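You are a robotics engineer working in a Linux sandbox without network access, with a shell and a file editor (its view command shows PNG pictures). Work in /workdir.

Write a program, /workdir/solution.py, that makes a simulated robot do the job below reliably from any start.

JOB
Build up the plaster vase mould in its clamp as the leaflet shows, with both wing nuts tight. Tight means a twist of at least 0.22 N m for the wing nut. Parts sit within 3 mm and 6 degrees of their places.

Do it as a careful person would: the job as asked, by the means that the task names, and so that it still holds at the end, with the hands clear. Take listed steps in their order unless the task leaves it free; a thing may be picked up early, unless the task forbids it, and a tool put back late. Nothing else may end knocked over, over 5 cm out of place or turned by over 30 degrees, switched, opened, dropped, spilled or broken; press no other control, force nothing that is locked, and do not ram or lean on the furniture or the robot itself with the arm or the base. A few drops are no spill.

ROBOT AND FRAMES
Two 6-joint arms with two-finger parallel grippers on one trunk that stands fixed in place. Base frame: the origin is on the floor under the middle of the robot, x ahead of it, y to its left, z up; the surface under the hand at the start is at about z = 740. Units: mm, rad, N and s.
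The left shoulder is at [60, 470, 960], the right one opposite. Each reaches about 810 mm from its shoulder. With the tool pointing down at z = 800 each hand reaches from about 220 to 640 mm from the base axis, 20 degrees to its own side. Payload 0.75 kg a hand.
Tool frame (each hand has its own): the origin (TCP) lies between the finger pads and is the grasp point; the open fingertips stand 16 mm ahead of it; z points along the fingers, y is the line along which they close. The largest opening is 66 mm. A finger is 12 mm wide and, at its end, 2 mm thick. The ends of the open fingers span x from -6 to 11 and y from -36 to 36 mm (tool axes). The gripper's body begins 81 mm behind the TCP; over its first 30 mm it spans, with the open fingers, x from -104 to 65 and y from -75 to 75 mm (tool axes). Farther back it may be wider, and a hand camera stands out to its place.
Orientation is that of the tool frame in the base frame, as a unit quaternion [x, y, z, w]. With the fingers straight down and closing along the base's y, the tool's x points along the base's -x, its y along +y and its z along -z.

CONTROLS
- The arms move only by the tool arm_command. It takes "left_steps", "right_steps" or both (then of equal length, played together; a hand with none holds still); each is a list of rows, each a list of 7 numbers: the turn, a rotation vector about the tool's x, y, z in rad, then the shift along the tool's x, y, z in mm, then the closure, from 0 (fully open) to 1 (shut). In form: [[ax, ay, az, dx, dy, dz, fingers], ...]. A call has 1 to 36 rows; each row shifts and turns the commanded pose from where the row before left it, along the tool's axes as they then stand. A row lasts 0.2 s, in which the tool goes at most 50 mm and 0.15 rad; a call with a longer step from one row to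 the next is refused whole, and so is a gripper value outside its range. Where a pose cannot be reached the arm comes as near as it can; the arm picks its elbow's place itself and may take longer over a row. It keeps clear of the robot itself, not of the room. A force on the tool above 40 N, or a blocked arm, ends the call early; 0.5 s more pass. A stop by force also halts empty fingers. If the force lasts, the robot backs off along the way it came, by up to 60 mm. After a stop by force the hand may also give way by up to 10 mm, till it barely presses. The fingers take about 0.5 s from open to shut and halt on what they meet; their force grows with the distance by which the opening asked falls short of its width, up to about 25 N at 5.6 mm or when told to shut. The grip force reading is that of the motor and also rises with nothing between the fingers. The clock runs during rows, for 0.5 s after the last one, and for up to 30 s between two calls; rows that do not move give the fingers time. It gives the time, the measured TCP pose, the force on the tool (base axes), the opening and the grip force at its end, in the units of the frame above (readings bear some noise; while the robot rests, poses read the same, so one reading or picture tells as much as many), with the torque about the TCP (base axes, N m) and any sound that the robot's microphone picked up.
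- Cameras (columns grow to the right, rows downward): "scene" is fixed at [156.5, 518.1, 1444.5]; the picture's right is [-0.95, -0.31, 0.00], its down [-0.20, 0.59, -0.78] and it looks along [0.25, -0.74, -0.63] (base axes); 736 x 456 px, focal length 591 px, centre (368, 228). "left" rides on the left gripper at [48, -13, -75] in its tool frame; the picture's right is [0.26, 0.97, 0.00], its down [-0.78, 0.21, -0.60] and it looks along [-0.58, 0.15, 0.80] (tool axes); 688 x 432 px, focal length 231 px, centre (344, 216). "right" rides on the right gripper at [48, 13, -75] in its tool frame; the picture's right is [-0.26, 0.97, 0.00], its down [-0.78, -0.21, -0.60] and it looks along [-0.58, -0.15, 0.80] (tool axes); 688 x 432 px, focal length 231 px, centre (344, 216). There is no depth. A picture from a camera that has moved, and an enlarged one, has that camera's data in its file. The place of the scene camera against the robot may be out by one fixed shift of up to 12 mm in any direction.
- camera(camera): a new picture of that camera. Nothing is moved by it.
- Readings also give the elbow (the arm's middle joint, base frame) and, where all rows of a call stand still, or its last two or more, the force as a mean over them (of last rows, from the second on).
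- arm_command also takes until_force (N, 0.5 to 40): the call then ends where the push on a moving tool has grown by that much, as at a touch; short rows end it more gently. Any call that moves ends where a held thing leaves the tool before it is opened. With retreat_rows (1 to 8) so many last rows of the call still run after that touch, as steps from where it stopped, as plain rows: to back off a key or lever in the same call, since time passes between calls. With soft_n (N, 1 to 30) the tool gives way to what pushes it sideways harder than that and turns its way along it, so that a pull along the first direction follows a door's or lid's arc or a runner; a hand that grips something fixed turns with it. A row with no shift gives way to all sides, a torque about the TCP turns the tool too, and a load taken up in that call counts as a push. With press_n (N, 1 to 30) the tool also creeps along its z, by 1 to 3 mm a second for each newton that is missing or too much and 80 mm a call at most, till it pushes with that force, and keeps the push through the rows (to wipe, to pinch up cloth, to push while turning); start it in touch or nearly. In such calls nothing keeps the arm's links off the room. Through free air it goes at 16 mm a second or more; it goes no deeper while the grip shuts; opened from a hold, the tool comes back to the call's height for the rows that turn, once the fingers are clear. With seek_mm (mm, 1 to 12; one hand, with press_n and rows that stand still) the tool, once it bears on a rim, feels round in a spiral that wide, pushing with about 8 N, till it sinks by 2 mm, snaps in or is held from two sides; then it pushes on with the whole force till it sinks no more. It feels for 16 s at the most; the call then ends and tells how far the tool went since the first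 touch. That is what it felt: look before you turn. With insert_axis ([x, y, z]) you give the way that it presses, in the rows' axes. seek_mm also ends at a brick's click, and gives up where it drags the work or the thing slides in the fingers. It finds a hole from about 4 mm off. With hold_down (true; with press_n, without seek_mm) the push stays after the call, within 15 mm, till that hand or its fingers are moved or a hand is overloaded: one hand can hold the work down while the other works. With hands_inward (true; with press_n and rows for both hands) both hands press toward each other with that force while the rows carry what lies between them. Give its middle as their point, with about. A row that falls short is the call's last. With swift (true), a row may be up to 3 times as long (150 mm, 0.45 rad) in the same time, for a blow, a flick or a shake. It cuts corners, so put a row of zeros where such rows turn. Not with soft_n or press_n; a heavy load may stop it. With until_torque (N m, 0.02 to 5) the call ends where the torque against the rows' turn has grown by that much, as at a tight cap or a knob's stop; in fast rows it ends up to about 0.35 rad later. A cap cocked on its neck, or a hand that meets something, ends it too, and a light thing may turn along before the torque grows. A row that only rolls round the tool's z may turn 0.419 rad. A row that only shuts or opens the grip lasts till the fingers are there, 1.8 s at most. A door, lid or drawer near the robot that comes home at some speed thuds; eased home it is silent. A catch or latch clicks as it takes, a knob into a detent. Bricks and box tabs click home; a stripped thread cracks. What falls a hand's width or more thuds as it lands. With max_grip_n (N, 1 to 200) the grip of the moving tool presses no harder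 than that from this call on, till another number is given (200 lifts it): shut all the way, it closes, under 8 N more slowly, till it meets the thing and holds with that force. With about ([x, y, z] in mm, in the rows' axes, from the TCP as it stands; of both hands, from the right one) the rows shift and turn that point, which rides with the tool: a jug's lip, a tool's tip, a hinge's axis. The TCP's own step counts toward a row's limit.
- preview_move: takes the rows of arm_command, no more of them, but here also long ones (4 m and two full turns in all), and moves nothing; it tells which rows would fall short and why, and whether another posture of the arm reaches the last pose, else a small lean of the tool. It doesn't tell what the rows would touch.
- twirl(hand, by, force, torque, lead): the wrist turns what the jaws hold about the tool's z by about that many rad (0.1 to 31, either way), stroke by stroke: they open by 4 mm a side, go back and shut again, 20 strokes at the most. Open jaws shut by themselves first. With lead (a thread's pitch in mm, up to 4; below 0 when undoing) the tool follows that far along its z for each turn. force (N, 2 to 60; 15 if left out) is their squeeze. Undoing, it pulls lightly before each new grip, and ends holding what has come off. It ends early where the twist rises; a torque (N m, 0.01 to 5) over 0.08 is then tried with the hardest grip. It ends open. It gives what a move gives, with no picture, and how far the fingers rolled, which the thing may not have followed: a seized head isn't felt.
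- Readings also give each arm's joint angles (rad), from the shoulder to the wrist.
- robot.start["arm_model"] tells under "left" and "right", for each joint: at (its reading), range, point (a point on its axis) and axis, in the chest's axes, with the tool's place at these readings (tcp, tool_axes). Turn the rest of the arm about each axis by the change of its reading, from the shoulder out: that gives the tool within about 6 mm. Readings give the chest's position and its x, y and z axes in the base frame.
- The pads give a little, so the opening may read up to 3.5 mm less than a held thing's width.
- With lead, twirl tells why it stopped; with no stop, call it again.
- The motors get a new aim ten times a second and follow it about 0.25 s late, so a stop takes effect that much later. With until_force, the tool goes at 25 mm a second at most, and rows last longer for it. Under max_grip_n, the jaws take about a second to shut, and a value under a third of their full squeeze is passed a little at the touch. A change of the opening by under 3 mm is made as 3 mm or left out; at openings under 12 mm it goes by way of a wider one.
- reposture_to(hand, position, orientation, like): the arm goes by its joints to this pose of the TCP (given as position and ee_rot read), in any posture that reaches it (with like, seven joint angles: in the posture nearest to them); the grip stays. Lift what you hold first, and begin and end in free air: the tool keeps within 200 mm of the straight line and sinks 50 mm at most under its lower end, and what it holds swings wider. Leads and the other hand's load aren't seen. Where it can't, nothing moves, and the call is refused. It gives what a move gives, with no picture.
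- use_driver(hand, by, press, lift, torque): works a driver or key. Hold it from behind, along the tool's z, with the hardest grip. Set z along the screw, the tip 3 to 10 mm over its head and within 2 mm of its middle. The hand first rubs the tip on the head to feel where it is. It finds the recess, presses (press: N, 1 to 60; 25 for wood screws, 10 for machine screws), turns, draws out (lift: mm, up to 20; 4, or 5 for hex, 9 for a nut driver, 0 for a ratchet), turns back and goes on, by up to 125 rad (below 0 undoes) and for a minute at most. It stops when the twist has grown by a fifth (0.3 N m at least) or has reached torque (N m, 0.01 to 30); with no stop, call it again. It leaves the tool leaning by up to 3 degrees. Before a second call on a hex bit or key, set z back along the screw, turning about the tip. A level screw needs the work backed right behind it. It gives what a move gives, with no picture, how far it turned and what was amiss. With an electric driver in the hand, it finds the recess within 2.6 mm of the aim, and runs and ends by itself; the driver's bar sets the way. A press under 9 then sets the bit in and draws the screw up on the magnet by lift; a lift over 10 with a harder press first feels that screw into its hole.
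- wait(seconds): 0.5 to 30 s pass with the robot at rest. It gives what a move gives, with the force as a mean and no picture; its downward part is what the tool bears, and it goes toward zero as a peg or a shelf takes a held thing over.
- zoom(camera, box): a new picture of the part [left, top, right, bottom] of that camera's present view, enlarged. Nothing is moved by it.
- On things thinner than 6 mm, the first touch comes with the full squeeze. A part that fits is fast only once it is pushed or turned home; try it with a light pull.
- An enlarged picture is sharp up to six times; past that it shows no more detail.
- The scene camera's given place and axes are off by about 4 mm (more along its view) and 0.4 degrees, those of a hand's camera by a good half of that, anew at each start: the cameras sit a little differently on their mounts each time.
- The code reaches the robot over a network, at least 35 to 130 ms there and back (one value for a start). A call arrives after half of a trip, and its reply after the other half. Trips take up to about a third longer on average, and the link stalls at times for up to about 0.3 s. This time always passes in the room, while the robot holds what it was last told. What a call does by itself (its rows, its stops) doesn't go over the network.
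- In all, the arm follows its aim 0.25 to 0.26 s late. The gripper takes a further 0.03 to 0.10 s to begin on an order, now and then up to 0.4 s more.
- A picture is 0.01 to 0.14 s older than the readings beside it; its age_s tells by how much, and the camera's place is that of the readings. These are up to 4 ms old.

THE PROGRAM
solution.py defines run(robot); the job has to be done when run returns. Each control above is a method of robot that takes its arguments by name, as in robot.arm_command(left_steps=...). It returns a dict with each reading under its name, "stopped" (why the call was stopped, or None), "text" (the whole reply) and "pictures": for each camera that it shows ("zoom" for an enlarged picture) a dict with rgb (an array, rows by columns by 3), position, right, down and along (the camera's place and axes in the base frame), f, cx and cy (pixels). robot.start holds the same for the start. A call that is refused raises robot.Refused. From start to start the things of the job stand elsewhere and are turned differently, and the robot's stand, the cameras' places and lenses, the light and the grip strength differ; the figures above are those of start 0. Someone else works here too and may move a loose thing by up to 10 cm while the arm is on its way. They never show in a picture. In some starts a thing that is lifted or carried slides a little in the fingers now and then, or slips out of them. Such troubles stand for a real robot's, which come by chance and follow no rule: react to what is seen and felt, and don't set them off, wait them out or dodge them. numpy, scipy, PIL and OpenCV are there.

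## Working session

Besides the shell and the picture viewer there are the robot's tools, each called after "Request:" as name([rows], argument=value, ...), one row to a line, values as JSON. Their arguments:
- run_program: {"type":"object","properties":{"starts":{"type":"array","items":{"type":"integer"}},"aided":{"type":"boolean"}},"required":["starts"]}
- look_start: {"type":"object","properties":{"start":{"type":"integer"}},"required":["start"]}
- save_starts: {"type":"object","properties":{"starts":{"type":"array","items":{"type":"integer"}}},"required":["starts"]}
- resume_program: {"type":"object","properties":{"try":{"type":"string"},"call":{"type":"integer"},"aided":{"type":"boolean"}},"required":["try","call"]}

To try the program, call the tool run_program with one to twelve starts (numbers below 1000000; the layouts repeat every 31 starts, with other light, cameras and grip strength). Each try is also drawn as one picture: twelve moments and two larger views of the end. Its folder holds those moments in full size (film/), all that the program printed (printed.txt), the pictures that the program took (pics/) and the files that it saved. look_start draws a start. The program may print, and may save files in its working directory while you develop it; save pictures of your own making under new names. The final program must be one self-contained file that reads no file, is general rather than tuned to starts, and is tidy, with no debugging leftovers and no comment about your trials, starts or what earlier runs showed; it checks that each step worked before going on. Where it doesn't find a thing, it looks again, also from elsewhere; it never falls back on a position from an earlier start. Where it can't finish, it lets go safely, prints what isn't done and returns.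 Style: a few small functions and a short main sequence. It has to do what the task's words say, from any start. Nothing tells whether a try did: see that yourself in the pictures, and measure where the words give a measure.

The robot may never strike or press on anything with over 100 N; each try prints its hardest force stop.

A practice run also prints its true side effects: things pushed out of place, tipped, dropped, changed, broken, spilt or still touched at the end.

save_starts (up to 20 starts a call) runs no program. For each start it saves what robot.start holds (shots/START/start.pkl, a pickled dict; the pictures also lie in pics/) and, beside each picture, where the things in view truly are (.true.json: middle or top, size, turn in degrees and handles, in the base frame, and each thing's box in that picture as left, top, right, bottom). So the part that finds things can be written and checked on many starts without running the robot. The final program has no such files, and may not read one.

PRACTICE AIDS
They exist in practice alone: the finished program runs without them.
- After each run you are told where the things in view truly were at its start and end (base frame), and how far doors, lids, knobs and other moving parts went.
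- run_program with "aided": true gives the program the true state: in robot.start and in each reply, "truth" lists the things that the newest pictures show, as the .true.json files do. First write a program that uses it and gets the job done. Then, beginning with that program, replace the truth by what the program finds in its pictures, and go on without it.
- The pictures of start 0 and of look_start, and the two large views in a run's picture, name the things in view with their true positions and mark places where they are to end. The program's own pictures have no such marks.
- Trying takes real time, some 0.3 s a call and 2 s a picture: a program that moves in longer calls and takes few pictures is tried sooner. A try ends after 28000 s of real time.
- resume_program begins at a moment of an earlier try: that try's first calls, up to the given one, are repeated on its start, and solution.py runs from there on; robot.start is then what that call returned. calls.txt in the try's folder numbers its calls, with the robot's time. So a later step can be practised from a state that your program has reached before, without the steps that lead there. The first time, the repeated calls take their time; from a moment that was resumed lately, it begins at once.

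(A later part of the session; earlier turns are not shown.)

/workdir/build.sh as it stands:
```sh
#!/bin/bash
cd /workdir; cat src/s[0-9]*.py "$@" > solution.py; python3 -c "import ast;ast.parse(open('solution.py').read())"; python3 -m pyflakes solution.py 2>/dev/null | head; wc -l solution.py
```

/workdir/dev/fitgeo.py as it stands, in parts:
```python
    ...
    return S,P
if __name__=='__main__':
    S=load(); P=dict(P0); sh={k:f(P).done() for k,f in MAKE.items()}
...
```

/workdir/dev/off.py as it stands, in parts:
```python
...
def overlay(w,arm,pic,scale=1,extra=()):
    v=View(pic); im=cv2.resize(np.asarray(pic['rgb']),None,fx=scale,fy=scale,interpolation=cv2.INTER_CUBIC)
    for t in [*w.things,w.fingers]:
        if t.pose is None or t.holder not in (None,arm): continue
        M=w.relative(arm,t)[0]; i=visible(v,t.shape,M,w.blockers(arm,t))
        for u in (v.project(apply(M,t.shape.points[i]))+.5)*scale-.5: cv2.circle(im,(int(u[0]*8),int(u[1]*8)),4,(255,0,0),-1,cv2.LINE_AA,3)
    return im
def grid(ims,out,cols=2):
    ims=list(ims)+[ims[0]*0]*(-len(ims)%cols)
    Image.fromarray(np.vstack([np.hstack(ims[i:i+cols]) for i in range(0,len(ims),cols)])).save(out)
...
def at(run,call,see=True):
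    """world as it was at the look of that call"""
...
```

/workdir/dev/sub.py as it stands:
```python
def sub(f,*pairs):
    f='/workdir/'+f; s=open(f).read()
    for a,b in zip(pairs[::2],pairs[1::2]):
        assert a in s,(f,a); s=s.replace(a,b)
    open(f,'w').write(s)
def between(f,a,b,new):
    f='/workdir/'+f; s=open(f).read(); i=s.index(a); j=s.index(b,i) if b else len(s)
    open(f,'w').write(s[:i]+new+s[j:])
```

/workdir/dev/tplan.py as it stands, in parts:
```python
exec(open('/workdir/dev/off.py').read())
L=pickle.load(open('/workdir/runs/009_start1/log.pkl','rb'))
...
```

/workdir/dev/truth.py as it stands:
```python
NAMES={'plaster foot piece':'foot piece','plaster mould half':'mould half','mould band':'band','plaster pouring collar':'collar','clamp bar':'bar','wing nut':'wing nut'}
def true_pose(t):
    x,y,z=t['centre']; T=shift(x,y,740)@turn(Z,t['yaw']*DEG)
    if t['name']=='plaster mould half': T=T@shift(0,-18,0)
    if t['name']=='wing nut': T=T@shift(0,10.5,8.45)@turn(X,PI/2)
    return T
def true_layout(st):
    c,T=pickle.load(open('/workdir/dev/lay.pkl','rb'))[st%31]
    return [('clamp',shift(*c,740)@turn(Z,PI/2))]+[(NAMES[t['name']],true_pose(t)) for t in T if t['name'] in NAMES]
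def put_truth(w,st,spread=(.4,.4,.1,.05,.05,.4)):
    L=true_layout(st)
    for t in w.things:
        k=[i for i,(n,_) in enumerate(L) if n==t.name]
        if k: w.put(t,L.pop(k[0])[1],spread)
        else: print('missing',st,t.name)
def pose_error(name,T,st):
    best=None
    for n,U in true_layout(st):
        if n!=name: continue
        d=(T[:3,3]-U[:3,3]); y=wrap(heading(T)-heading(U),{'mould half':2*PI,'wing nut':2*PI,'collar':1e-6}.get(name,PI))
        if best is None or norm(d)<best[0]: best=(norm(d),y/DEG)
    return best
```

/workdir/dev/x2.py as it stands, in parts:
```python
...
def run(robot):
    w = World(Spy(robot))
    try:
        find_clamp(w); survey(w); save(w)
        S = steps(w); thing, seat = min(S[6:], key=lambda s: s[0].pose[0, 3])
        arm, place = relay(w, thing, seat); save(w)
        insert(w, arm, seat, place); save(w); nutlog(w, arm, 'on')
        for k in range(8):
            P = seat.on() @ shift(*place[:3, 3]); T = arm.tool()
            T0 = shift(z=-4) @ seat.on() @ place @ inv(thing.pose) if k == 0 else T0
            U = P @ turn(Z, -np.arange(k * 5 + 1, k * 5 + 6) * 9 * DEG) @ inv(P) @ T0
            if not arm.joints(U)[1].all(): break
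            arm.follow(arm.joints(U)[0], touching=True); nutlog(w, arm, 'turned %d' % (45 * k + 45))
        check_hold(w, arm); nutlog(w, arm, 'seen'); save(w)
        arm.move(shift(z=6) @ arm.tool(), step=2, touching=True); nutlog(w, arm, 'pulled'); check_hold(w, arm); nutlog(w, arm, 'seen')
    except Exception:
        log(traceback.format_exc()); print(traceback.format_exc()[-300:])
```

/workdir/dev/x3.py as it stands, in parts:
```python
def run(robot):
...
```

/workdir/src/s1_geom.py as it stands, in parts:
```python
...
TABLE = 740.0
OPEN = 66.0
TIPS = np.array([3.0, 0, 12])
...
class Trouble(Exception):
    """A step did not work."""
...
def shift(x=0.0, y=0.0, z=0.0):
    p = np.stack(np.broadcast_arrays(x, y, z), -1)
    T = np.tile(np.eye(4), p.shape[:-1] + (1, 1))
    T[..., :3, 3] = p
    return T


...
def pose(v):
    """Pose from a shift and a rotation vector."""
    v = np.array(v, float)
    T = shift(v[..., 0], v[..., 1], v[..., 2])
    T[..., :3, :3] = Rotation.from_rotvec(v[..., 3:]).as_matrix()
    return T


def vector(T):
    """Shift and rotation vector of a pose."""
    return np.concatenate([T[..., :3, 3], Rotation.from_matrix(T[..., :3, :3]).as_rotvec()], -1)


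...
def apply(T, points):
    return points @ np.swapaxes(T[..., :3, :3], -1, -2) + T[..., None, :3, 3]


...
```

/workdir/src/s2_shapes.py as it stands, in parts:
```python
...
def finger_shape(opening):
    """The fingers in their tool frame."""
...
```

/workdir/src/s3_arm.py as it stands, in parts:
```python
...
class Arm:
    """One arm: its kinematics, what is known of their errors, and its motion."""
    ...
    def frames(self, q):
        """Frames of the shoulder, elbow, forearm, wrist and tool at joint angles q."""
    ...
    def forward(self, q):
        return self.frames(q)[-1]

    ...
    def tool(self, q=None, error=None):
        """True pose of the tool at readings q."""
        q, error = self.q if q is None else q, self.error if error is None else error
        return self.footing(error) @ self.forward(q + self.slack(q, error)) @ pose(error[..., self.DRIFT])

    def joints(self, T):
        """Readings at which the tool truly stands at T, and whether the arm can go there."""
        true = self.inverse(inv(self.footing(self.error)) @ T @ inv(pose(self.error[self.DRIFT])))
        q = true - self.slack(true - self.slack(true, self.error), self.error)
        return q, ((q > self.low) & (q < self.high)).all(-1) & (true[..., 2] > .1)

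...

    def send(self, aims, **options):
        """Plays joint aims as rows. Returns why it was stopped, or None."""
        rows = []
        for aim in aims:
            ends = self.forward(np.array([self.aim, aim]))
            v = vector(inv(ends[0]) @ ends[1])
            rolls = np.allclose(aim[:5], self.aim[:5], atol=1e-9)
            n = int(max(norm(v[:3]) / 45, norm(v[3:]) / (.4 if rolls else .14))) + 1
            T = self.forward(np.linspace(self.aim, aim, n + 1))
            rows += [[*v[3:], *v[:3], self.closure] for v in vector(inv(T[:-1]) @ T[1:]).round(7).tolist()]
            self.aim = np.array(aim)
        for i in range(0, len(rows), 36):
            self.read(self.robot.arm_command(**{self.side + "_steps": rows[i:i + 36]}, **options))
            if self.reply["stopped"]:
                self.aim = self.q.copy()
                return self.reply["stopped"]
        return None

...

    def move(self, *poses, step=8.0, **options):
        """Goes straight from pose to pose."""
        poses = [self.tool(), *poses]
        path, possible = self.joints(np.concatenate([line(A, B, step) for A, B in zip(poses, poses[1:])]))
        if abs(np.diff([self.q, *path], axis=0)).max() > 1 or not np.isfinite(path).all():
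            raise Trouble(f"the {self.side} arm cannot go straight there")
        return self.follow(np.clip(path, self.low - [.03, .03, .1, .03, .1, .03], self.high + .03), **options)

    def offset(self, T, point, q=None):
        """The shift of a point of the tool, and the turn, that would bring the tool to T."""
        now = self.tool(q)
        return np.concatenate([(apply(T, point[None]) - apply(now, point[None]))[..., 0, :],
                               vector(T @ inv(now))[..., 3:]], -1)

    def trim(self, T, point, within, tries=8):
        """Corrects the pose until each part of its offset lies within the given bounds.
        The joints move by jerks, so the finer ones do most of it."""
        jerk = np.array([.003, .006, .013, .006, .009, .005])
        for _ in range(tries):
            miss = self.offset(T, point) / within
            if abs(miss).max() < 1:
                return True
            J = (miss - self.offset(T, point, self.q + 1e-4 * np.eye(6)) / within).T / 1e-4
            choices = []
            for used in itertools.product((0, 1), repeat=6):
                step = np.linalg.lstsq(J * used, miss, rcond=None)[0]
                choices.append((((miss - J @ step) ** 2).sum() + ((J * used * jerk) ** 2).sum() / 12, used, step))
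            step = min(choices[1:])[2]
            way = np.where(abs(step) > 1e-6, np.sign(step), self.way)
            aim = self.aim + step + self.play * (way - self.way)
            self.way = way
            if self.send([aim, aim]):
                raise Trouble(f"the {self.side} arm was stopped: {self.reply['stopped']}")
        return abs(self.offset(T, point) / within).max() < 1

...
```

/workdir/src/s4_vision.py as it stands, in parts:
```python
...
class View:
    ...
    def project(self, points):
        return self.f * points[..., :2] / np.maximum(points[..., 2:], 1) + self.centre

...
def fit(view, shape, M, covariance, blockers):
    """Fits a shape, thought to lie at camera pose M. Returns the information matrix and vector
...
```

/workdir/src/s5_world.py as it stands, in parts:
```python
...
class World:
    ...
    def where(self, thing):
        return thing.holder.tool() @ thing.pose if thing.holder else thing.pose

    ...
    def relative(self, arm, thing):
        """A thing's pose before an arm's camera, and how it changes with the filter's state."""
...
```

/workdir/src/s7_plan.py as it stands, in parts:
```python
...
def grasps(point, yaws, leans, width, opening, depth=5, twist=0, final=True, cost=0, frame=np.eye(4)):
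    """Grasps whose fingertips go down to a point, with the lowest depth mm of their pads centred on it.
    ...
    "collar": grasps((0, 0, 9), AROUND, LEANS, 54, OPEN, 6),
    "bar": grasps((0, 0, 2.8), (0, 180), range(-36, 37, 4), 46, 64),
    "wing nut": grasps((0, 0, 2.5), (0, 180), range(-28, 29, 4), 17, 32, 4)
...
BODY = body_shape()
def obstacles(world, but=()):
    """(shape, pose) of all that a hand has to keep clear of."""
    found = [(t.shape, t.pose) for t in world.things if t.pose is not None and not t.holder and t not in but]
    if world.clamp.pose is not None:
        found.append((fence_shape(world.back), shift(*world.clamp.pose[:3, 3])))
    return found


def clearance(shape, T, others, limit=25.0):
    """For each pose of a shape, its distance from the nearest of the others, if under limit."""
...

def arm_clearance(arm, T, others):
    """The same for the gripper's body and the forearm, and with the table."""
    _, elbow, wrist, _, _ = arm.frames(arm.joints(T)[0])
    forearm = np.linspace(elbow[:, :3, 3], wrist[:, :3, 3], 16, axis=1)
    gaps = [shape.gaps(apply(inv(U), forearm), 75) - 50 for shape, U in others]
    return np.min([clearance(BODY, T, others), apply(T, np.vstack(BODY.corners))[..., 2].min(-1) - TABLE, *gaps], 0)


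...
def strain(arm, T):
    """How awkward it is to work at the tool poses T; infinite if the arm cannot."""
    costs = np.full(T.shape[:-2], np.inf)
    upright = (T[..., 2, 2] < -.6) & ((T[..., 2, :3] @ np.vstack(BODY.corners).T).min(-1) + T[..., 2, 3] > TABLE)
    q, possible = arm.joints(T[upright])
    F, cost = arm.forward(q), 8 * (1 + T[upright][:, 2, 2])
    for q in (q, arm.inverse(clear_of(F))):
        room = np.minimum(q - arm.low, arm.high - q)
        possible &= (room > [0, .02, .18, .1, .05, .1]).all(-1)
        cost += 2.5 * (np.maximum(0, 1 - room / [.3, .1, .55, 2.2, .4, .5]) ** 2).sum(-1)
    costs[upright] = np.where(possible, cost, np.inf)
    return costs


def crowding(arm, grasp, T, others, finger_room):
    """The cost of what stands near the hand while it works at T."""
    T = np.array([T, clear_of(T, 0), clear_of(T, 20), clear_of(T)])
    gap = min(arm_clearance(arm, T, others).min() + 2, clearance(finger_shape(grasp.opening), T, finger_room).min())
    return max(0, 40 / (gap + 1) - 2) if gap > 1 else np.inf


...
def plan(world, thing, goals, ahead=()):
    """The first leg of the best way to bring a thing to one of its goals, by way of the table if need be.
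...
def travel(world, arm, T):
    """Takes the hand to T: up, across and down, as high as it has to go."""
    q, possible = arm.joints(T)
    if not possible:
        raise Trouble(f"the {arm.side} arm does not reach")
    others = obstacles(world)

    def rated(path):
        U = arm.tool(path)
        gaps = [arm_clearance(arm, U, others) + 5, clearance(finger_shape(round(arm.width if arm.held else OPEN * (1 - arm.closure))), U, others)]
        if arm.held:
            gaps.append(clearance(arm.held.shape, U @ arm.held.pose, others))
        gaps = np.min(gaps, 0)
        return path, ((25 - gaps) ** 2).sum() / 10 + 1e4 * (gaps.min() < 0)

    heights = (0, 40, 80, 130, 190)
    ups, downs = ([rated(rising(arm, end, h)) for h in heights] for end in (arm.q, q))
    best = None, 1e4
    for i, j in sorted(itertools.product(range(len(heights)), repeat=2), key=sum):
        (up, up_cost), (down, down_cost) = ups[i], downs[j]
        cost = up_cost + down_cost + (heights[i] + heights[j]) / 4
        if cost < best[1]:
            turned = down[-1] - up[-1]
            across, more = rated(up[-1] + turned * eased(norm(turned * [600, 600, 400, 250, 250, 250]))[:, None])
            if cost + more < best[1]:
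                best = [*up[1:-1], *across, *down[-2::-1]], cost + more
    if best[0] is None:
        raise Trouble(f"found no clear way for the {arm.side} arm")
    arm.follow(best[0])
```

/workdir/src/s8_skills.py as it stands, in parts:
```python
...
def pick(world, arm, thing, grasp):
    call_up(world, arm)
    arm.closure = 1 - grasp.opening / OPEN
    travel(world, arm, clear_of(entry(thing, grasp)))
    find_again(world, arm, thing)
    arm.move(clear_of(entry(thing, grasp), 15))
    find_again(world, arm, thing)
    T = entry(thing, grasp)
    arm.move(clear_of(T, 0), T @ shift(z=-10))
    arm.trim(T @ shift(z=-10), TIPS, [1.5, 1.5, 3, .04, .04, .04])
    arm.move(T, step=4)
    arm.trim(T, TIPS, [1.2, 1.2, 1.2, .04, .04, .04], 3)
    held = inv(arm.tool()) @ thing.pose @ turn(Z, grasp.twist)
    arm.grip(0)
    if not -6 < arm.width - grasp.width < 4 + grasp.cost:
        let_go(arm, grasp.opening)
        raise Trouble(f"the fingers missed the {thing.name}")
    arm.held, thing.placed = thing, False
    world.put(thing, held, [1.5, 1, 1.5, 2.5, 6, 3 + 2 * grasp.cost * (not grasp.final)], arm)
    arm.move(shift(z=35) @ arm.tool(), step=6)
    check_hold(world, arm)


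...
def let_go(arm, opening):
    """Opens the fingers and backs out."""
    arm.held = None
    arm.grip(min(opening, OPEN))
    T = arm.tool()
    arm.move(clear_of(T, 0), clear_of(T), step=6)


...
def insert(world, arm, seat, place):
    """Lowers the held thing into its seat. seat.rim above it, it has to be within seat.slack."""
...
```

```bash
cd /workdir; export OMP_NUM_THREADS=1; cat > /tmp/e.py <<'E'
import sys; sys.path.insert(0,'/workdir/dev')
from sub import *
between('src/s3_arm.py','    def send(self','    def move(self','''    def rows(self, aim):
        """Rows that take the joints' aim to a new one."""
        limit = .4 if np.allclose(aim[:5], self.aim[:5], atol=1e-9) else .14
        for count in itertools.count(2):
            T = self.forward(np.linspace(self.aim, aim, count))
            steps = vector(inv(T[:-1]) @ T[1:]).round(7)
            if norm(steps[:, :3], axis=1).max() < 45 and norm(steps[:, 3:], axis=1).max() < limit:
                self.aim = np.array(aim)
                return [[*v[3:], *v[:3], self.closure] for v in steps.tolist()]

    def send(self, aims, **options):
        """Plays joint aims as rows. Returns why it was stopped, or None."""
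        rows = [row for aim in aims for row in self.rows(aim)]
        for i in range(0, len(rows), 36):
            self.read(self.robot.arm_command(**{self.side + "_steps": rows[i:i + 36]}, **options))
            if self.reply["stopped"]:
                self.aim = self.q.copy()
                return self.reply["stopped"]
        if "out of reach" in self.reply["text"]:
            self.aim = self.q + self.sag + self.play * self.way
        return None

    def follow(self, path, touching=False, **options):
        """Drives the joints along a path, aiming past it by their friction and sag."""
        aims = []
        for step, q in zip(np.diff([self.q, *path], axis=0), path):
            self.way = np.clip(self.way + step / .002, -1, 1)
            aims.append(q + self.sag + self.play * self.way)
        stopped = self.send([*aims, aims[-1]], **options)
        if stopped and not options:
            raise Trouble(f"the {self.side} arm was stopped: {stopped}")
        if not stopped and not touching:
            self.sag += .6 * (self.aim - self.q - self.sag - self.play * self.way).clip(-.02, .02)
        return stopped

''')
sub('src/s3_arm.py','''                step = np.linalg.lstsq(J * used, miss, rcond=None)[0]
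                choices.append((((miss - J @ step) ** 2).sum() + ((J * used * jerk) ** 2).sum() / 12, used, step))
            step = min(choices[1:])[2]
''','''                K = J * used
                step = np.linalg.solve(K.T @ K + 200 * np.eye(6), K.T @ miss)
                left = ((miss - K @ step) ** 2).sum() + ((K * jerk) ** 2).sum() / 12 + 200 * step @ step
                choices.append((left, used, step))
            step = min(choices[1:])[2]
            step *= min(1, .04 / abs(step).max())
''')
sub('src/s7_plan.py','''def arm_clearance(arm, T, others):
    """The same for the gripper's body and the forearm, and with the table."""
    _, elbow, wrist, _, _ = arm.frames(arm.joints(T)[0])
    forearm = np.linspace(elbow[:, :3, 3], wrist[:, :3, 3], 16, axis=1)
    gaps = [shape.gaps(apply(inv(U), forearm), 75) - 50 for shape, U in others]
    return np.min([clearance(BODY, T, others), apply(T, np.vstack(BODY.corners))[..., 2].min(-1) - TABLE, *gaps], 0)
''','''def stand_clearance(points):
    """How far rows of points keep from the room that the robot reserves for its own stand."""
    return (points[..., ::2] - [185, 833]).max(-1).min(-1)


def arm_clearance(arm, T, others, opening=OPEN):
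    """The same for the gripper's body and the forearm, and with the table and the robot's stand."""
    _, elbow, wrist, _, read = arm.frames(arm.joints(T)[0])
    forearm = np.linspace(elbow[:, :3, 3], wrist[:, :3, 3], 16, axis=1)
    return np.min([*(shape.gaps(apply(inv(U), forearm), 75) - 50 for shape, U in others),
                   clearance(BODY, T, others), apply(T, np.vstack(BODY.corners))[..., 2].min(-1) - TABLE,
                   stand_clearance(apply(read, BODY.wire)) + 11,
                   stand_clearance(apply(read, finger_shape(opening).wire)) + 1], 0)
''','''    q, possible = arm.joints(T[upright])
    F, cost = arm.forward(q), 8 * (1 + T[upright][:, 2, 2])
''','''    q, possible = arm.joints(T[upright])
    F, cost = arm.forward(q), 8 * (1 + T[upright][:, 2, 2])
    possible &= stand_clearance(apply(F, np.vstack(BODY.corners))) > -12
''','arm_clearance(arm, T, others).min() + 2, clearance(finger_shape(grasp.opening)','arm_clearance(arm, T, others, grasp.opening).min() + 2,\n              clearance(finger_shape(grasp.opening)',
'''    others = obstacles(world)

    def rated''','''    others, opening = obstacles(world), round(arm.width if arm.held else OPEN * (1 - arm.closure))

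    def rated''','''[arm_clearance(arm, U, others) + 5, clearance(finger_shape(round(arm.width if arm.held else OPEN * (1 - arm.closure))), U, others)]''','''[arm_clearance(arm, U, others, opening) + 5, clearance(finger_shape(opening), U, others)]''',
'''    "bar": grasps((0, 0, 2.8), (0, 180), range(-36, 37, 4), 46, 64),''','''    "bar": [g for opening in (64, 56) for g in grasps(
        (0, 0, 2.8), (0, 180), range(-36, 37, 4), 46, opening, cost=(64 - opening) / 4)],''')
sub('src/s8_skills.py','''    arm.trim(T @ shift(z=-10), TIPS, [1.5, 1.5, 3, .04, .04, .04])
''','''    arm.trim(T @ shift(z=-10), TIPS, [1.5, 1.5, 3, .04, .04, .04])
    if norm(arm.offset(T @ shift(z=-10), TIPS)[:2]) > 5:
        let_go(arm, grasp.opening)
        raise Trouble(f"the {arm.side} hand does not get to the {thing.name}")
''')
E
python3 /tmp/e.py; ./build.sh dev/harness.py dev/x2.py; (python3 dev/tplan.py 0 1 2 3 4 5 6 7 8 9 > /tmp/p1.txt 2>&1 &  python3 dev/tplan.py 10 11 12 13 14 15 16 17 18 19 > /tmp/p2.txt 2>&1 &) ; sleep 1
```

```text
1305 solution.py
```

Request:
run_program(starts=[4,18,9], aided=true)

```text
start 4: the program ran to its end; ended at 158 s after 44 calls; force stops 0; side effects: none; picture: runs/014_start4/film.png
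truly, at the start (base frame, mm): plaster foot piece middle [475.0, -231.0, 754.0], turned -108.0 degrees; plaster mould half middle [472.0, 143.0, 780.0], turned 57.0 degrees; plaster mould half middle [374.0, 211.0, 780.0], turned 92.0 degrees; mould band middle [312.0, -245.0, 748.0], turned -96.0 degrees; plaster pouring collar middle [555.0, 240.0, 754.0], turned 178.0 degrees; clamp bar middle [253.0, 58.0, 747.0], turned -85.0 degrees; wing nut middle [388.0, 119.0, 748.0], turned -155.0 degrees; wing nut middle [299.0, -102.0, 748.0], turned 115.0 degrees; firing rod middle [355.0, 310.0, 763.0], turned 0.0 degrees; drilled post middle [495.0, 350.0, 838.0], turned -90.0 degrees; firing rod middle [355.0, 350.0, 763.0], turned 0.0 degrees; firing rod middle [355.0, 390.0, 763.0], turned 0.0 degrees; rod rest middle [400.0, 350.0, 753.0], turned -90.0 degrees
truly, at the end (base frame, mm): plaster foot piece middle [475.0, -231.0, 754.0], turned -108.0 degrees; plaster mould half middle [472.0, 143.0, 780.0], turned 57.0 degrees; plaster mould half middle [374.0, 211.0, 780.0], turned 92.0 degrees; mould band middle [312.0, -245.0, 748.0], turned -96.0 degrees; plaster pouring collar middle [555.0, 240.0, 754.0], turned 178.0 degrees; clamp bar middle [253.0, 58.0, 747.0], turned -85.0 degrees; wing nut middle [388.0, 119.0, 748.0], turned -155.0 degrees; wing nut middle [316.0, -141.0, 748.0], turned -120.0 degrees; mould leaflet middle [661.0, -86.0, 873.0], turned -88.0 degrees
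*a, **k); s = after(r, *a, **k)
  File "solution.py", line 1073, in pick
    find_again(world, arm, thing)
    ~~~~~~~~~~^^^^^^^^^^^^^^^^^^^
  File "solution.py", line 1066, in find_again
    raise Trouble(f"the {thing.name} is not where it was")
<run_path>.Trouble: the wing nut is not where it was

start 18: the program ran to its end; ended at 168 s after 57 calls; force stops 0; side effects: none; picture: runs/014_start18/film.png
truly, at the start (base frame, mm): plaster foot piece middle [473.0, -347.0, 754.0], turned -180.0 degrees; plaster mould half middle [539.0, 79.0, 780.0], turned 140.0 degrees; plaster mould half middle [398.0, 50.0, 780.0], turned -85.0 degrees; mould band middle [292.0, -297.0, 748.0], turned -83.0 degrees; plaster pouring collar middle [559.0, -119.0, 754.0], turned -9.0 degrees; clamp bar middle [258.0, -58.0, 747.0], turned -97.0 degrees; wing nut middle [308.0, -200.0, 748.0], turned 60.0 degrees; wing nut middle [334.0, 110.0, 748.0], turned -108.0 degrees; firing rod middle [355.0, 210.0, 763.0], turned 0.0 degrees; drilled post middle [495.0, 250.0, 838.0], turned -90.0 degrees; firing rod middle [355.0, 250.0, 763.0], turned 0.0 degrees; rod rest middle [400.0, 250.0, 753.0], turned -90.0 degrees; firing rod middle [355.0, 290.0, 763.0], turned 0.0 degrees
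truly, at the end (base frame, mm): plaster foot piece middle [473.0, -347.0, 754.0], turned -180.0 degrees; plaster mould half middle [539.0, 79.0, 780.0], turned 140.0 degrees; plaster mould half middle [398.0, 50.0, 780.0], turned -85.0 degrees; mould band middle [292.0, -297.0, 748.0], turned -83.0 degrees; plaster pouring collar middle [559.0, -119.0, 754.0], turned -9.0 degrees; clamp bar middle [258.0, -58.0, 747.0], turned -97.0 degrees; wing nut middle [298.0, -193.0, 748.0], turned 66.0 degrees; wing nut middle [334.0, 110.0, 748.0], turned -108.0 degrees; square foot middle [420.0, 410.0, 759.0], turned -90.0 degrees; firing rod middle [355.0, 250.0, 763.0], turned 0.0 degrees; mould leaflet middle [704.0, -191.0, 873.0], turned -90.0 degrees; firing rod middle [355.0, 210.0, 763.0], turned 0.0 degrees; drilled post middle [495.0, 250.0, 838.0], turned -90.0 degrees; rod rest middle [400.0, 250.0, 753.0], turned -90.0 degrees; bead board middle [400.0, 580.0, 746.0], turned -90.0 degrees
   pick(world, arm, thing, grasp)
    ~~~~^^^^^^^^^^^^^^^^^^^^^^^^^^
  File "solution.py", line 1268, in g
    r = f(*a, **k); s = after(r, *a, **k)
  File "solution.py", line 1088, in pick
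    raise Trouble(f"the fingers missed the {thing.name}")
<run_path>.Trouble: the fingers missed the wing nut

start 9: the program ran to its end; ended at 140 s after 47 calls; force stops 1, the hardest at 50 N; side effects: none; picture: runs/014_start9/film.png
truly, at the start (base frame, mm): plaster foot piece middle [509.0, -202.0, 754.0], turned 83.0 degrees; plaster mould half middle [515.0, 197.0, 780.0], turned -39.0 degrees; plaster mould half middle [524.0, 287.0, 780.0], turned 3.0 degrees; mould band middle [301.0, -195.0, 748.0], turned 69.0 degrees; plaster pouring collar middle [360.0, 208.0, 754.0], turned -23.0 degrees; clamp bar middle [266.0, 0.0, 747.0], turned -92.0 degrees; wing nut middle [331.0, 129.0, 748.0], turned 4.0 degrees; wing nut middle [335.0, 282.0, 748.0], turned 126.0 degrees; drilled post middle [495.0, 400.0, 838.0], turned -90.0 degrees; firing rod middle [355.0, 361.0, 763.0], turned 0.0 degrees; firing rod middle [355.0, 401.0, 763.0], turned 0.0 degrees; firing rod middle [355.0, 441.0, 763.0], turned 0.0 degrees; rod rest middle [400.0, 400.0, 753.0], turned -90.0 degrees; mould leaflet middle [698.0, -27.0, 873.0], turned -90.0 degrees; square foot middle [420.0, 560.0, 759.0], turned -90.0 degrees; carton leaflet middle [711.0, 410.0, 873.0], turned 90.0 degrees
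truly, at the end (base frame, mm): plaster foot piece middle [509.0, -202.0, 754.0], turned 83.0 degrees; plaster mould half middle [515.0, 197.0, 780.0], turned -39.0 degrees; mould band middle [301.0, -195.0, 748.0], turned 69.0 degrees; plaster pouring collar middle [360.0, 208.0, 754.0], turned -23.0 degrees; clamp bar middle [266.0, 0.0, 747.0], turned -92.0 degrees; wing nut middle [279.0, 257.0, 747.0], turned -179.0 degrees; firing rod middle [355.0, 361.0, 763.0], turned 0.0 degrees; rod rest middle [400.0, 400.0, 753.0], turned -90.0 degrees; drilled post middle [495.0, 400.0, 838.0], turned -90.0 degrees; square foot middle [420.0, 560.0, 759.0], turned -90.0 degrees
e 442, in trim
    raise Trouble(f"the {self.side} arm was stopped: {self.reply['stopped']}")
<run_path>.Trouble: the left arm was stopped: stopped in row 2 (left hand): the force on the tool passed its limit at 50 N (the readings are from after the stop); the commanded pose is now the measured one
```

```bash
cd /workdir; for s in 4 18 9; do echo "== $s"; sed -n '/SAVED/,/Traceback/p' runs/014_start$s/log.txt | cut -c1-170; done; cat /tmp/p1.txt /tmp/p2.txt | cut -c1-330
```

```text
== 4
 21 SAVED 21
 21 PICK right wing nut w38 lean 0 tw 0 at [-76.  150.    8.4  88.6  18.6  18.6] t130
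 22   travel [ 2.1 -4.  -1.8  0.6  0.9 -0.1]
 24   travel [ 4.5  0.4  4.1  0.9 -0.3 -0.4]
 25 look r fi100 cl96 ba99 ba97 wi84 dtool [-0.1  4.3 -0.2  0.  -0.1  0.3] 
 26   move  miss [ 1.3 -1.1  0.1  0.3 -0.  -0.7] F [-3.7 -4.   2.7]
 27 look r fi100 cl96 ba100 ba91 wi95 dtool [ 0.2  0.1  0.1 -0.  -0.   0. ] 
 28   move  miss [-0.1 -1.1 -0.7 -0.1  0.2  0. ] F [1.2 1.8 2.6]
 28   trim True [-0.1 -1.1 -0.7 -0.1  0.2  0. ]
 29   move  miss [ 0.  -0.8 -0.9 -0.1  0.2 -0.1] F [1.  2.4 2.8]
 29   trim True [ 0.  -0.8 -0.9 -0.1  0.2 -0.1]
 30   grip 0 -> 37.4 32.9N
 31   move  miss [ 1.1  2.9  3.3  0.6 -0.4 -0. ] F [-0.7 -1.2 -4.9]
 32 look r cl96 ba100 ba92 wi95 dtool [ 0.  -0.3  0.   0.  -0.1 -0.1] dheld[ 0.4  0.5  0.2 -0.5 -0.4 -1. ]
 32   pick in hand vs plan [-0.3 -0.4 -0.1 -0.3 -0.5 -1. ]
 32 SET_DOWN  t183
 33   travel [-1.8 -2.  -1.9 -0.2 -0.   0.3]
 34 look r cl91 ba83 ba57 wi97 dtool [-0.8 -0.1  1.  -0.1 -0.1 -0.2] dheld[-0.  -0.3  0.1  0.1  0.2 -0.2]
 35   move  miss [-0.  -0.3 -1.2 -0.3  0.5 -0.2] F [1.3 0.3 2.6]
 35   trim True [-0.  -0.3 -1.1 -0.3  0.5 -0.2]
 36   move touch miss [ 1.4  0.5  0.  -0.  -0.1 -0.1] F [-4.5 -5.7  3.2]
 37   grip 49.4 -> 48.5 0.0N
 38   move  miss [ 1.4  1.9  1.6  0.4 -0.2  0.3] F [ 0.  -0.3 -4.6]
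 39 look r fi99 cl92 ba90 ba!49 wi60 dtool [-0.3  0.9  0.1 -0.1 -0.  -0. ] 
 39   release 
 39 PICK left wing nut w38 lean 45 tw 0 at [-115.2  115.3    8.3   33.4  107.6  107.6] t206
 41   travel [ 0.8  0.2 -2.8 -1.3  0.6 -0.1]
 43   travel [ 9.3  1.3 10.  -0.9  0.1  0.7]
 44 look l fi98 cl89 ba59 fo87 wi53 dtool [ 1.  -2.4 -0.2 -0.1 -0.7  0.6] 
 44   search wing nut 0.37
 44   locate wing nut True [-232.1 -175.5    8.5   87.7   23.7   23.7]
 44 Traceback (most recent call last):
== 18
 22 SAVED 22
 22 PICK right wing nut w38 lean 0 tw 0 at [-64.8 140.6   8.5  87.6 -24.2 -24.2] t132
 24   travel [ 2.7 -3.2 -4.2  1.   1.2 -0. ]
 26   travel [ 0.8  1.3  3.8  0.8  0.  -0.3]
 27 look r fi99 cl96 ba99 ba94 mo90 wi88 dtool [-0.7 -1.1  1.6  0.3 -0.1  0. ] 
 28   move  miss [ 0.7 -0.5  1.1  0.4 -0.3 -0. ] F [0.7 2.  2.9]
 29 look r fi97 cl96 ba99 ba84 wi93 dtool [-0.5  0.  -0.   0.   0.   0. ] 
 30   move  miss [-0.1  0.1  0.8  0.1  0.1  0.4] F [1.4 1.  2.7]
 30   trim True [-0.1  0.1  0.8  0.1  0.1  0.4]
 31   move  miss [ 0.   0.2  0.   0.1  0.2 -0.1] F [1.4 1.2 3.6]
 31   trim True [ 0.   0.2  0.   0.1  0.2 -0.1]
 32   grip 0 -> 37.4 33.7N
 33   move  miss [ 0.4  1.6  1.  -0.1 -0.4 -0.3] F [ 0.6  1.  -5. ]
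 34 look r cl96 ba98 ba93 wi95 dtool [ 0.4  0.1 -0.2 -0.  -0.  -0. ] dheld[ 0.2 -1.6 -1.2  0.8 -0.4  0.3]
 34   pick in hand vs plan [ 0.4 -1.5 -1.3  1.  -0.6  0.3]
 34 SET_DOWN  t188
 36   travel [ 0.  -0.  -0.7 -0.3 -0.1  0.2]
 37 look r cl97 ba93 ba90 wi91 dtool [-0.3  0.   0.4  0.1 -0.3  0.3] dheld[ 0.1 -0.1 -0.1  0.4  0.1  0.3]
 38   move  miss [-0.8 -0.5  0.7  0.  -0.  -0.2] F [1.2 1.7 2.5]
 38   trim True [-0.7 -0.5  0.7  0.  -0.  -0.2]
 39   move touch miss [ 0.   0.3  0.4  0.1 -0.1 -0.1] F [1.5 1.  2.6]
 40   grip 49.4 -> 49.4 0.0N
 41   move  miss [1.9 1.7 0.8 0.6 0.  0.1] F [-0.4 -0.1 -5.4]
 42 look r fi99 cl82 ba100 ba95 wi54 dtool [-0.5  0.3 -0.3 -0.1  0.2 -0.1] 
 42   release 
 42 PICK right wing nut w38 lean 50 tw 0 at [-70.9 118.5   8.4  71.   66.6  66.6] t221
 43   travel [-0.3  0.7  1.8  0.2 -0.4 -0.1]
 44 look r fi93 cl95 ba95 ba81 fo84 wi60 dtool [ 0.1 -1.2  0.8 -0.4  0.2 -0.4] 
 45   move  miss [-0.2 -0.9  0.7 -0.3  0.2 -0.1] F [0.7 1.6 2.1]
 46 look r fi93 cl95 ba79 ba73 fo97 wi61 dtool [ 0.3 -0.4  0.   0.1  0.1 -0.1] 
 47   move  miss [-1.9 -1.1 -2.6 -0.3  0.1  0. ] F [ 3.3  6.9 -1.1]
 51   trim True [-0.2 -0.4 -1.1 -0.6 -0.2  0.2]
 52   move  miss [-1.4 -0.1  0.3 -0.   0.   0.3] F [1.3 5.5 3.8]
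 54   trim True [-0.7  0.1  0.2  0.1 -0.   0.2]
 55   grip 0 -> 14.7 33.0N
 56   grip 54 -> 52.6 0.1N
 57   move  miss [ 2.3  0.8  4.7  0.6 -0.4 -0.3] F [ 5.3  9.3 -4.6]
 57 Traceback (most recent call last):
== 9
 21 SAVED 21
 21 PICK left wing nut w38 lean 0 tw 0 at [256.2 113.9   8.5  86.9  27.7  27.7] t131
 22   travel [-0.8  0.8 -0.5  0.3  0.1 -0.2]
 23 look l fi100 cl85 ba100 mo97 co95 wi94 dtool [ 1.4 -1.7 -0.6 -0.3  0.1 -0.2] 
 24   move  miss [-0.8 -0.7 -0.8 -0.1  0.1 -0.4] F [ 1.1 -0.1  3.7]
 25 look l fi100 cl78 ba100 co92 wi92 dtool [ 0.2 -0.  -0.3 -0.1  0.   0. ] 
 26   move  miss [ 0.3  1.9 -0.3  0.2 -0.1  0.5] F [ 1.  -1.3  2.8]
 27   trim True [ 0.5 -1.4  0.6 -0.1 -0.4 -0.3]
 28   move  miss [-0.2 -1.1 -0.6 -0.2  0.3 -0.2] F [ 0.8  0.4 11.8]
 28   trim True [-0.2 -1.1 -0.6 -0.2  0.3 -0.2]
 29   grip 0 -> 37.2 26.4N
 30   move  miss [-1.9  1.8 -0.6  0.2  0.4  0. ] F [ 1.8 -0.6 -5.4]
 31 look l cl80 mo100 co92 wi92 dtool [-0.  -0.1  0.3  0.1  0.   0. ] dheld[-0.5 -0.5 -2.1 -0.1  3.5  3.4]
 31   pick in hand vs plan [-1.3 -1.  -2.9  0.2  3.3  3.4]
 31 SET_DOWN  t179
 32   travel [-1.1 -0.2 -0.1 -0.   0.1  0.3]
 33 look l cl91 ba99 ba70 fo85 mo100 mo95 wi96 wi94 dtool [-0.2 -0.2 -0.3  0.2 -0.1  0.1] dheld[-0.   1.   0.6 -0.1  0.4  1.5]
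 34   move  miss [ 1.3 -1.8  1.6 -0.2 -0.   0.2] F [ 0.4 -0.5  3.6]
 34   trim True [ 1.2 -1.8  1.5 -0.2 -0.   0.2]
 35   move touch miss [ 1.3 -2.5 -3.9 -0.5 -0.   0.4] F [-8.3  9.6 25.1]
 36   grip 49.2 -> 48.7 0.0N
 37   move  miss [ 1.   0.7 -1.   0.2 -0.   0.2] F [ 0.   0.1 -5.1]
 38 look l fi100 cl94 ba99 ba71 fo97 mo95 mo89 co74 wi95 wi71 dtool [-0.2  1.5 -0.5 -0.1 -0.1 -0.1] 
 38   release 
 38 PICK left wing nut w38 lean 40 tw 0 at [227.3 161.3   8.4  68.2  70.9  70.9] t201
 40   travel [-2.4  1.2 -0.4  0.5 -0.2 -0.5]
 41 look l fi100 co92 wi74 dtool [-0.   0.7 -0.1  0.   0.1  0.1] 
 42   move  miss [-1.2  0.1  0.  -0.   0.1 -0.2] F [-4.3  2.   3.8]
 43 look l fi100 co93 wi74 dtool [-0.2  0.1 -0.2 -0.2 -0.1 -0. ] 
 44   move  miss [-0.7  2.1  0.3  0.2  0.2  0.2] F [-3.4  1.7  4. ]
 45   trim True [-0.9 -0.5  1.   0.1 -0.   0.3]
 46   move  miss [-0.5 -3.2 -1.5  0.1 -0.1  0. ] F [-4.7 20.1 24.6]
 47 STOPPED arm_command stopped in row 2 (left hand): the force on the tool passed its limit at 50 N (the readings are from after the stop); the commanded pose is now the
 47 Traceback (most recent call last):
0 147 |fo r0/0|*wi r14/14h|mo l15/15 r9/9|mo l20/20t-29 r14/14|ba r9/9|co r14/14|ba r0/0|wi l0/0 l45/45 r11/11|wi r45/45 r0/0 62
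1 136 |fo r6/6|*wi r21/21H|mo FAIL[('r', 0, -99, ''), ('l', 35, 25.0, 'body-clamp', 29, 1.1)]|mo l0/0 r29/29|ba r10/10|co r21/21|ba r11/11|wi l0/0 r40/50 l24/24|wi r40/50 r0/0 43
2 172 |fo r7/7|*wi r42/42D|mo l29/29t-29|mo l19/19|ba r10/10|co l21/21|ba r15/15|wi l20/20h r45/45 l8/8|wi l44/45 r4/4 81
3 136 |fo r0/0|mo l20/20 r29/29|mo l0/0 r29/29|ba r9/9|co l35/35|ba r11/11|wi r45/45 l24/24|wi r9/9 l45/45 r0/0 21
4 136 |fo r0/0|mo l24/24t-14|mo l19/19|ba r9/9|co l21/21|ba r15/15|wi l45/45 l8/8|wi r0/0 r40/50 r0/0 31
5 146 |fo r7/7|*co l14/14|*wi l27/27D|mo l29/29|mo l14/14t14|ba r9/9|co l21/21|ba r15/15|wi l9/9 l40/50 l8/8|wi l10/10 l40/50 r4/4 49
10 140 |fo r42/42|mo l10/10 l29/29|mo l14/14|ba r19/19|co l21/21|ba l24/24|wi l40/50 l11/11|wi l14/14D l40/50 r15/15 37
11 136 |fo r7/7|mo r19/19 r14/14|mo l19/19|ba r9/9|co l21/21|ba r11/11|wi l40/50 l8/8|wi r9/9 r40/50 r0/0 41
12 151 |fo r7/7|*wi r21/21H|*wi r20/20|mo l0/0 r14/14|mo r29/29|ba r9/9|co r27/27|ba r19/19|wi r40/50 l24/24|wi r40/50 r0/0 85
13 176 |fo r0/0|*wi r21/21h|mo l29/29t29|mo l14/14|ba r9/9|co l21/21|ba r11/11|wi r45/45 l8/8|wi r0/0 r40/50 r0/0 34
14 142 |fo r0/0|*wi l6/6D|*wi r20/20|mo l14/14 r4/4|mo l29/29t-14|ba r9/9|co r21/21|ba r11/11|wi r45/45 l15/15|wi r45/45 r4/4 47
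15 136 |fo FAIL[('r', 165, 25.0, 'fing-band', 0, 0.4), ('l', 0, -99, '')]|mo l29/29t-14|mo l19/19|ba r24/24|co l21/21|ba l24/24|wi l40/50 l11/11|wi r40/50 r15/15 23
```

```bash
cd /workdir; export OMP_NUM_THREADS=1; cat > dev/crop.py <<'E'
exec(open('/workdir/dev/off.py').read())
# usage: crop.py out name run:call ...   -> raw + overlay crops round the named thing nearest to the tool
def crop(run,call,name,half=45,scale=4):
    w,arm,pic=at(run,call)
    t=min([t for t in w.things if t.name.startswith(name) and t.pose is not None],key=lambda t:norm((w.where(t)-arm.tool())[:3,3]))
    M=w.relative(arm,t)[0]; u=arm.view.project(apply(M,t.shape.middle[None]))[0]
    half=int(max(half,1.3*t.shape.radius*231/M[2,3])); scale=180/half
    out=[]
    for im in (cv2.resize(np.asarray(pic['rgb']),None,fx=scale,fy=scale,interpolation=cv2.INTER_CUBIC),overlay(w,arm,pic,scale)):
        c=cv2.getRectSubPix(im,(360,360),tuple(map(float,u*scale))).copy(); cv2.putText(c,f'{run[-7:]}:{call} {t.support:.2f}',(3,14),0,.45,(255,255,0)); out.append(c)
    return out
if __name__=='__main__':
    ims=[]
    for a in sys.argv[3:]:
        r,c=a.split(':'); ims+=crop(r,int(c),sys.argv[2])
    grid(ims,sys.argv[1],4)
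E
python3 dev/crop.py /tmp/c.png wing 014_start4:39 014_start4:44 014_start18:42 014_start18:46 014_start9:38 014_start9:43
```

```text
(no output)
```

View /tmp/c.png

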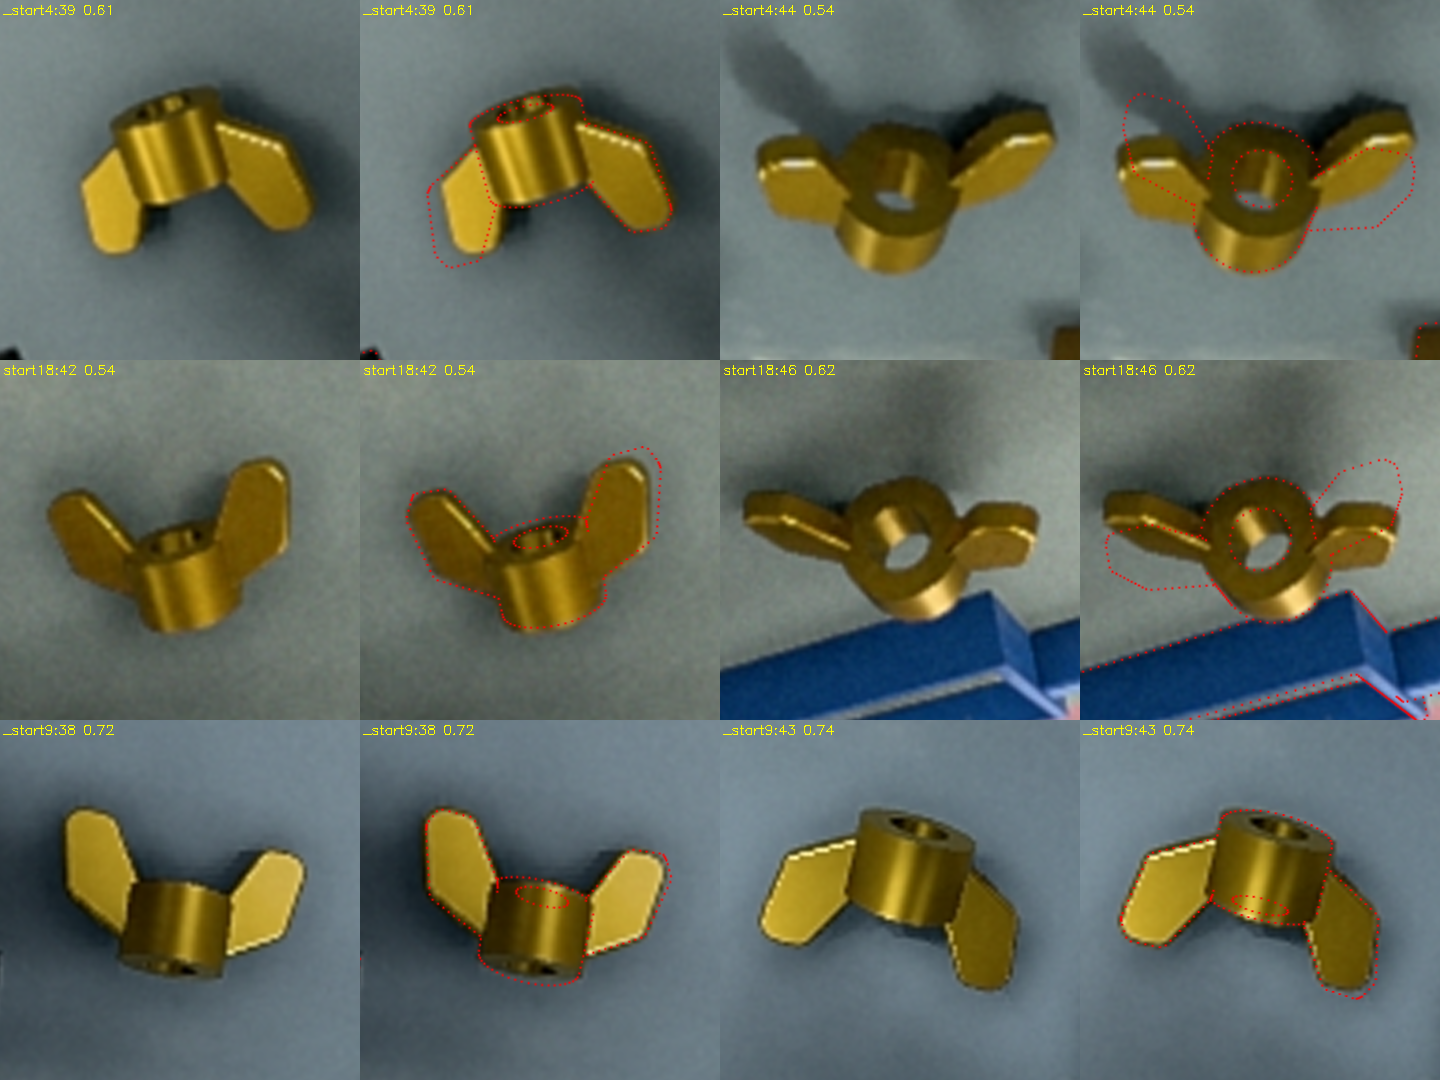

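```bash
cd /workdir; export OMP_NUM_THREADS=1; python3 - <<'E'
import sys; sys.path.insert(0,'/workdir/dev')
from sub import *
sub('dev/x2.py',"S = steps(w); thing, seat = min(S[6:], key=lambda s: s[0].pose[0, 3])","""S = steps(w)
        for thing in w.nuts:
            seat = S[6][1]
            if plan(w, thing, seat.on() @ seat.places)[2][2, 2] > .9: break""")
sub('src/s8_skills.py',"    arm.trim(T, TIPS, [1.2, 1.2, 1.2, .04, .04, .04], 3)\n","")
E
./build.sh dev/harness.py dev/x2.py; cat /tmp/p1.txt /tmp/p2.txt | cut -c1-330 | sed -n '7,10p;17,20p'
cat > /tmp/a.py <<'E'
exec(open('/workdir/dev/off.py').read())
for run in ('014_start9','014_start18','014_start4'):
  for f in sorted(glob.glob(f'runs/{run}/ov/*.pic'))[3:]:
    c=int(f[-7:-4]); w,arm,pic=at(run,c,False)
    if arm.held: continue
    out=[]
    for dw in (0,):
        S=finger_shape(arm.width+dw); M=inv(arm.lens@pose(arm.error[Arm.MOUNT]))
        H,b,F,s=fit(arm.view,S,M,np.diag(np.array([2,2,4,.004,.004,.004])**2),[])
        out.append(vector(inv(M)@F)[:3])
    print(run[4:],c,arm.side[0],arm.width,arm.error[Arm.MOUNT][:3],*out)
E
python3 /tmp/a.py
```

```text
1307 solution.py
6 153 |fo r7/7|*wi l35/35D|*wi r27/27H|mo l0/0 r29/29|mo r4/4|ba r9/9|co l35/35|ba r11/11|wi l45/45 l24/24|wi r29/29 r40/50 r0/0 39
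7 145 |fo r20/20 l7/7|mo l14/14t-29|mo l9/9|ba r10/10 l10/10|co l14/14|ba l15/15|wi l50/40 l4/4|wi l0/0 l40/50 r24/24 21
8 143 |fo r7/7|*wi r14/14h|mo l25/25 r29/29 r14/14|mo r14/14|ba r9/9|co r14/14|ba r11/11|wi l45/45 l24/24|wi r40/50 r0/0 27
9 136 |fo r42/42|mo l14/14|mo l4/4|ba r15/15|co l14/14|ba l11/11|wi l0/0 l45/45 l4/4|wi l10/10 r40/50 r8/8 40
16 146 |fo FAIL[('r', 153, 25.0, 'fing-band', 0, 3.6), ('l', 0, -99, '')]|*wi FAIL[('r', 7, 0.2, 'fing-fence', 35, 2.5), ('l', 7, -3.4, 'body-clamp', 35, 2.2)]|mo l0/0|mo l0/0|ba l10/10|co l6/6|ba l4/4|wi l21/21h l40/50 l0/0|wi FAIL[('r', 7, -2.1, 'fing-fence', 42, 3.3), ('l', 7, -20.1, 'body-bar', 35, 2.2)] 39
17 163 |fo r7/7|mo FAIL[('r', 0, -99, ''), ('l', 4, -24.3, 'body-fence', 35, 2.8)]|mo l9/9 r9/9|ba r9/9|co r42/42|ba r15/15|wi r45/45 r24/24|wi r0/0 r40/50 r4/4 24
18 153 |fo r7/7|*co r14/14|mo l25/25 r9/9|mo r19/19t-14|ba r9/9|co r7/7|ba r0/0|wi l45/45 r11/11|wi r0/0 l45/45 r0/0 23
19 136 |fo FAIL[('r', 160, 25.0, 'fing-band', 0, 0.8), ('l', 0, -99, '')]|mo l29/29t-29|mo l14/14|ba l19/19|co l21/21|ba l24/24|wi r10/10 l40/50 l11/11|wi r45/45 r15/15 30
start9 9 r 66.0 [0.2 0.7 0. ] [ 0. -0. -0.]
start9 11 r 66.0 [0.3 0.7 0. ] [ 0.  -0.  -0.1]
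start9 15 l 66.0 [0. 0. 0.] [-2.7 -0.2  2.9]
start9 17 l 66.0 [ 0.6 -0.4 -3.8] [-0.1 -0.   0.1]
start9 19 l 66.0 [ 0.7 -0.4 -3.9] [-0.  -0.1  0.1]
start9 21 l 66.0 [ 0.7 -0.4 -3.9] [ 0.1  0.  -0.1]
start9 23 l 54.0 [ 0.7 -0.4 -3.9] [-0.   0.1  0.2]
start9 25 l 54.0 [ 0.7 -0.3 -3.9] [-0.   0.   0.2]
start9 38 l 49.2 [ 0.7 -0.3 -3.9] [0. 0. 0.]
start9 41 l 54.2 [ 0.6 -0.3 -3.9] [-0.  -0.1  0.2]
start9 43 l 54.2 [ 0.7 -0.3 -3.9] [-0.  -0.1  0.1]
start18 10 r 65.9 [-0.5 -0.9 -1.3] [ 0.   0.  -0.2]
start18 12 r 65.9 [-0.4 -0.9 -1.3] [ 0. -0. -0.]
start18 16 l 65.9 [0. 0. 0.] [ 3.2  1.2 -2.1]
start18 18 l 65.9 [-1.9  0.9  3.3] [-0.  -0.   0.1]
start18 20 l 65.9 [-1.9  0.9  3.3] [-0.  -0.1  0. ]
start18 22 l 65.9 [-1.8  0.9  3.2] [ 0.1 -0.  -0. ]
start18 27 r 54.1 [-0.4 -0.9 -1.3] [-0.1 -0.1  0.5]
start18 29 r 54.1 [-0.3 -0.8 -1.3] [-0.1 -0.1  0.4]
start18 42 r 49.4 [-0.3 -0.8 -1.4] [0.  0.2 0.2]
start18 44 r 54.4 [-0.3 -0.8 -1.4] [-0.1  0.   0.2]
start18 46 r 54.4 [-0.4 -0.8 -1.4] [-0.1  0.1  0.1]
start4 9 r 66.0 [ 2.4 -2.1 -1.6] [-0. -0. -0.]
start4 11 r 66.0 [ 2.4 -2.1 -1.6] [ 0. -0.  0.]
start4 15 l 66.0 [0. 0. 0.] [ 1.6 -1.7 -3.3]
start4 17 l 66.0 [ 0.5 -0.6  3.9] [-0.1 -0.   0.1]
start4 19 l 66.0 [ 0.4 -0.6  3.8] [-0.  -0.1  0.1]
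start4 21 l 66.0 [ 0.4 -0.6  3.8] [ 0.1 -0.  -0.1]
start4 25 r 54.1 [ 2.5 -2.1 -1.6] [-0.  0.  0.]
start4 27 r 54.1 [ 2.5 -2.1 -1.6] [-0.  0. -0.]
start4 39 r 49.5 [ 2.5 -2.1 -1.6] [-0.1 -0.2  0.4]
start4 44 l 54.1 [ 0.4 -0.6  3.8] [-0.1  0.1  0.3]
```

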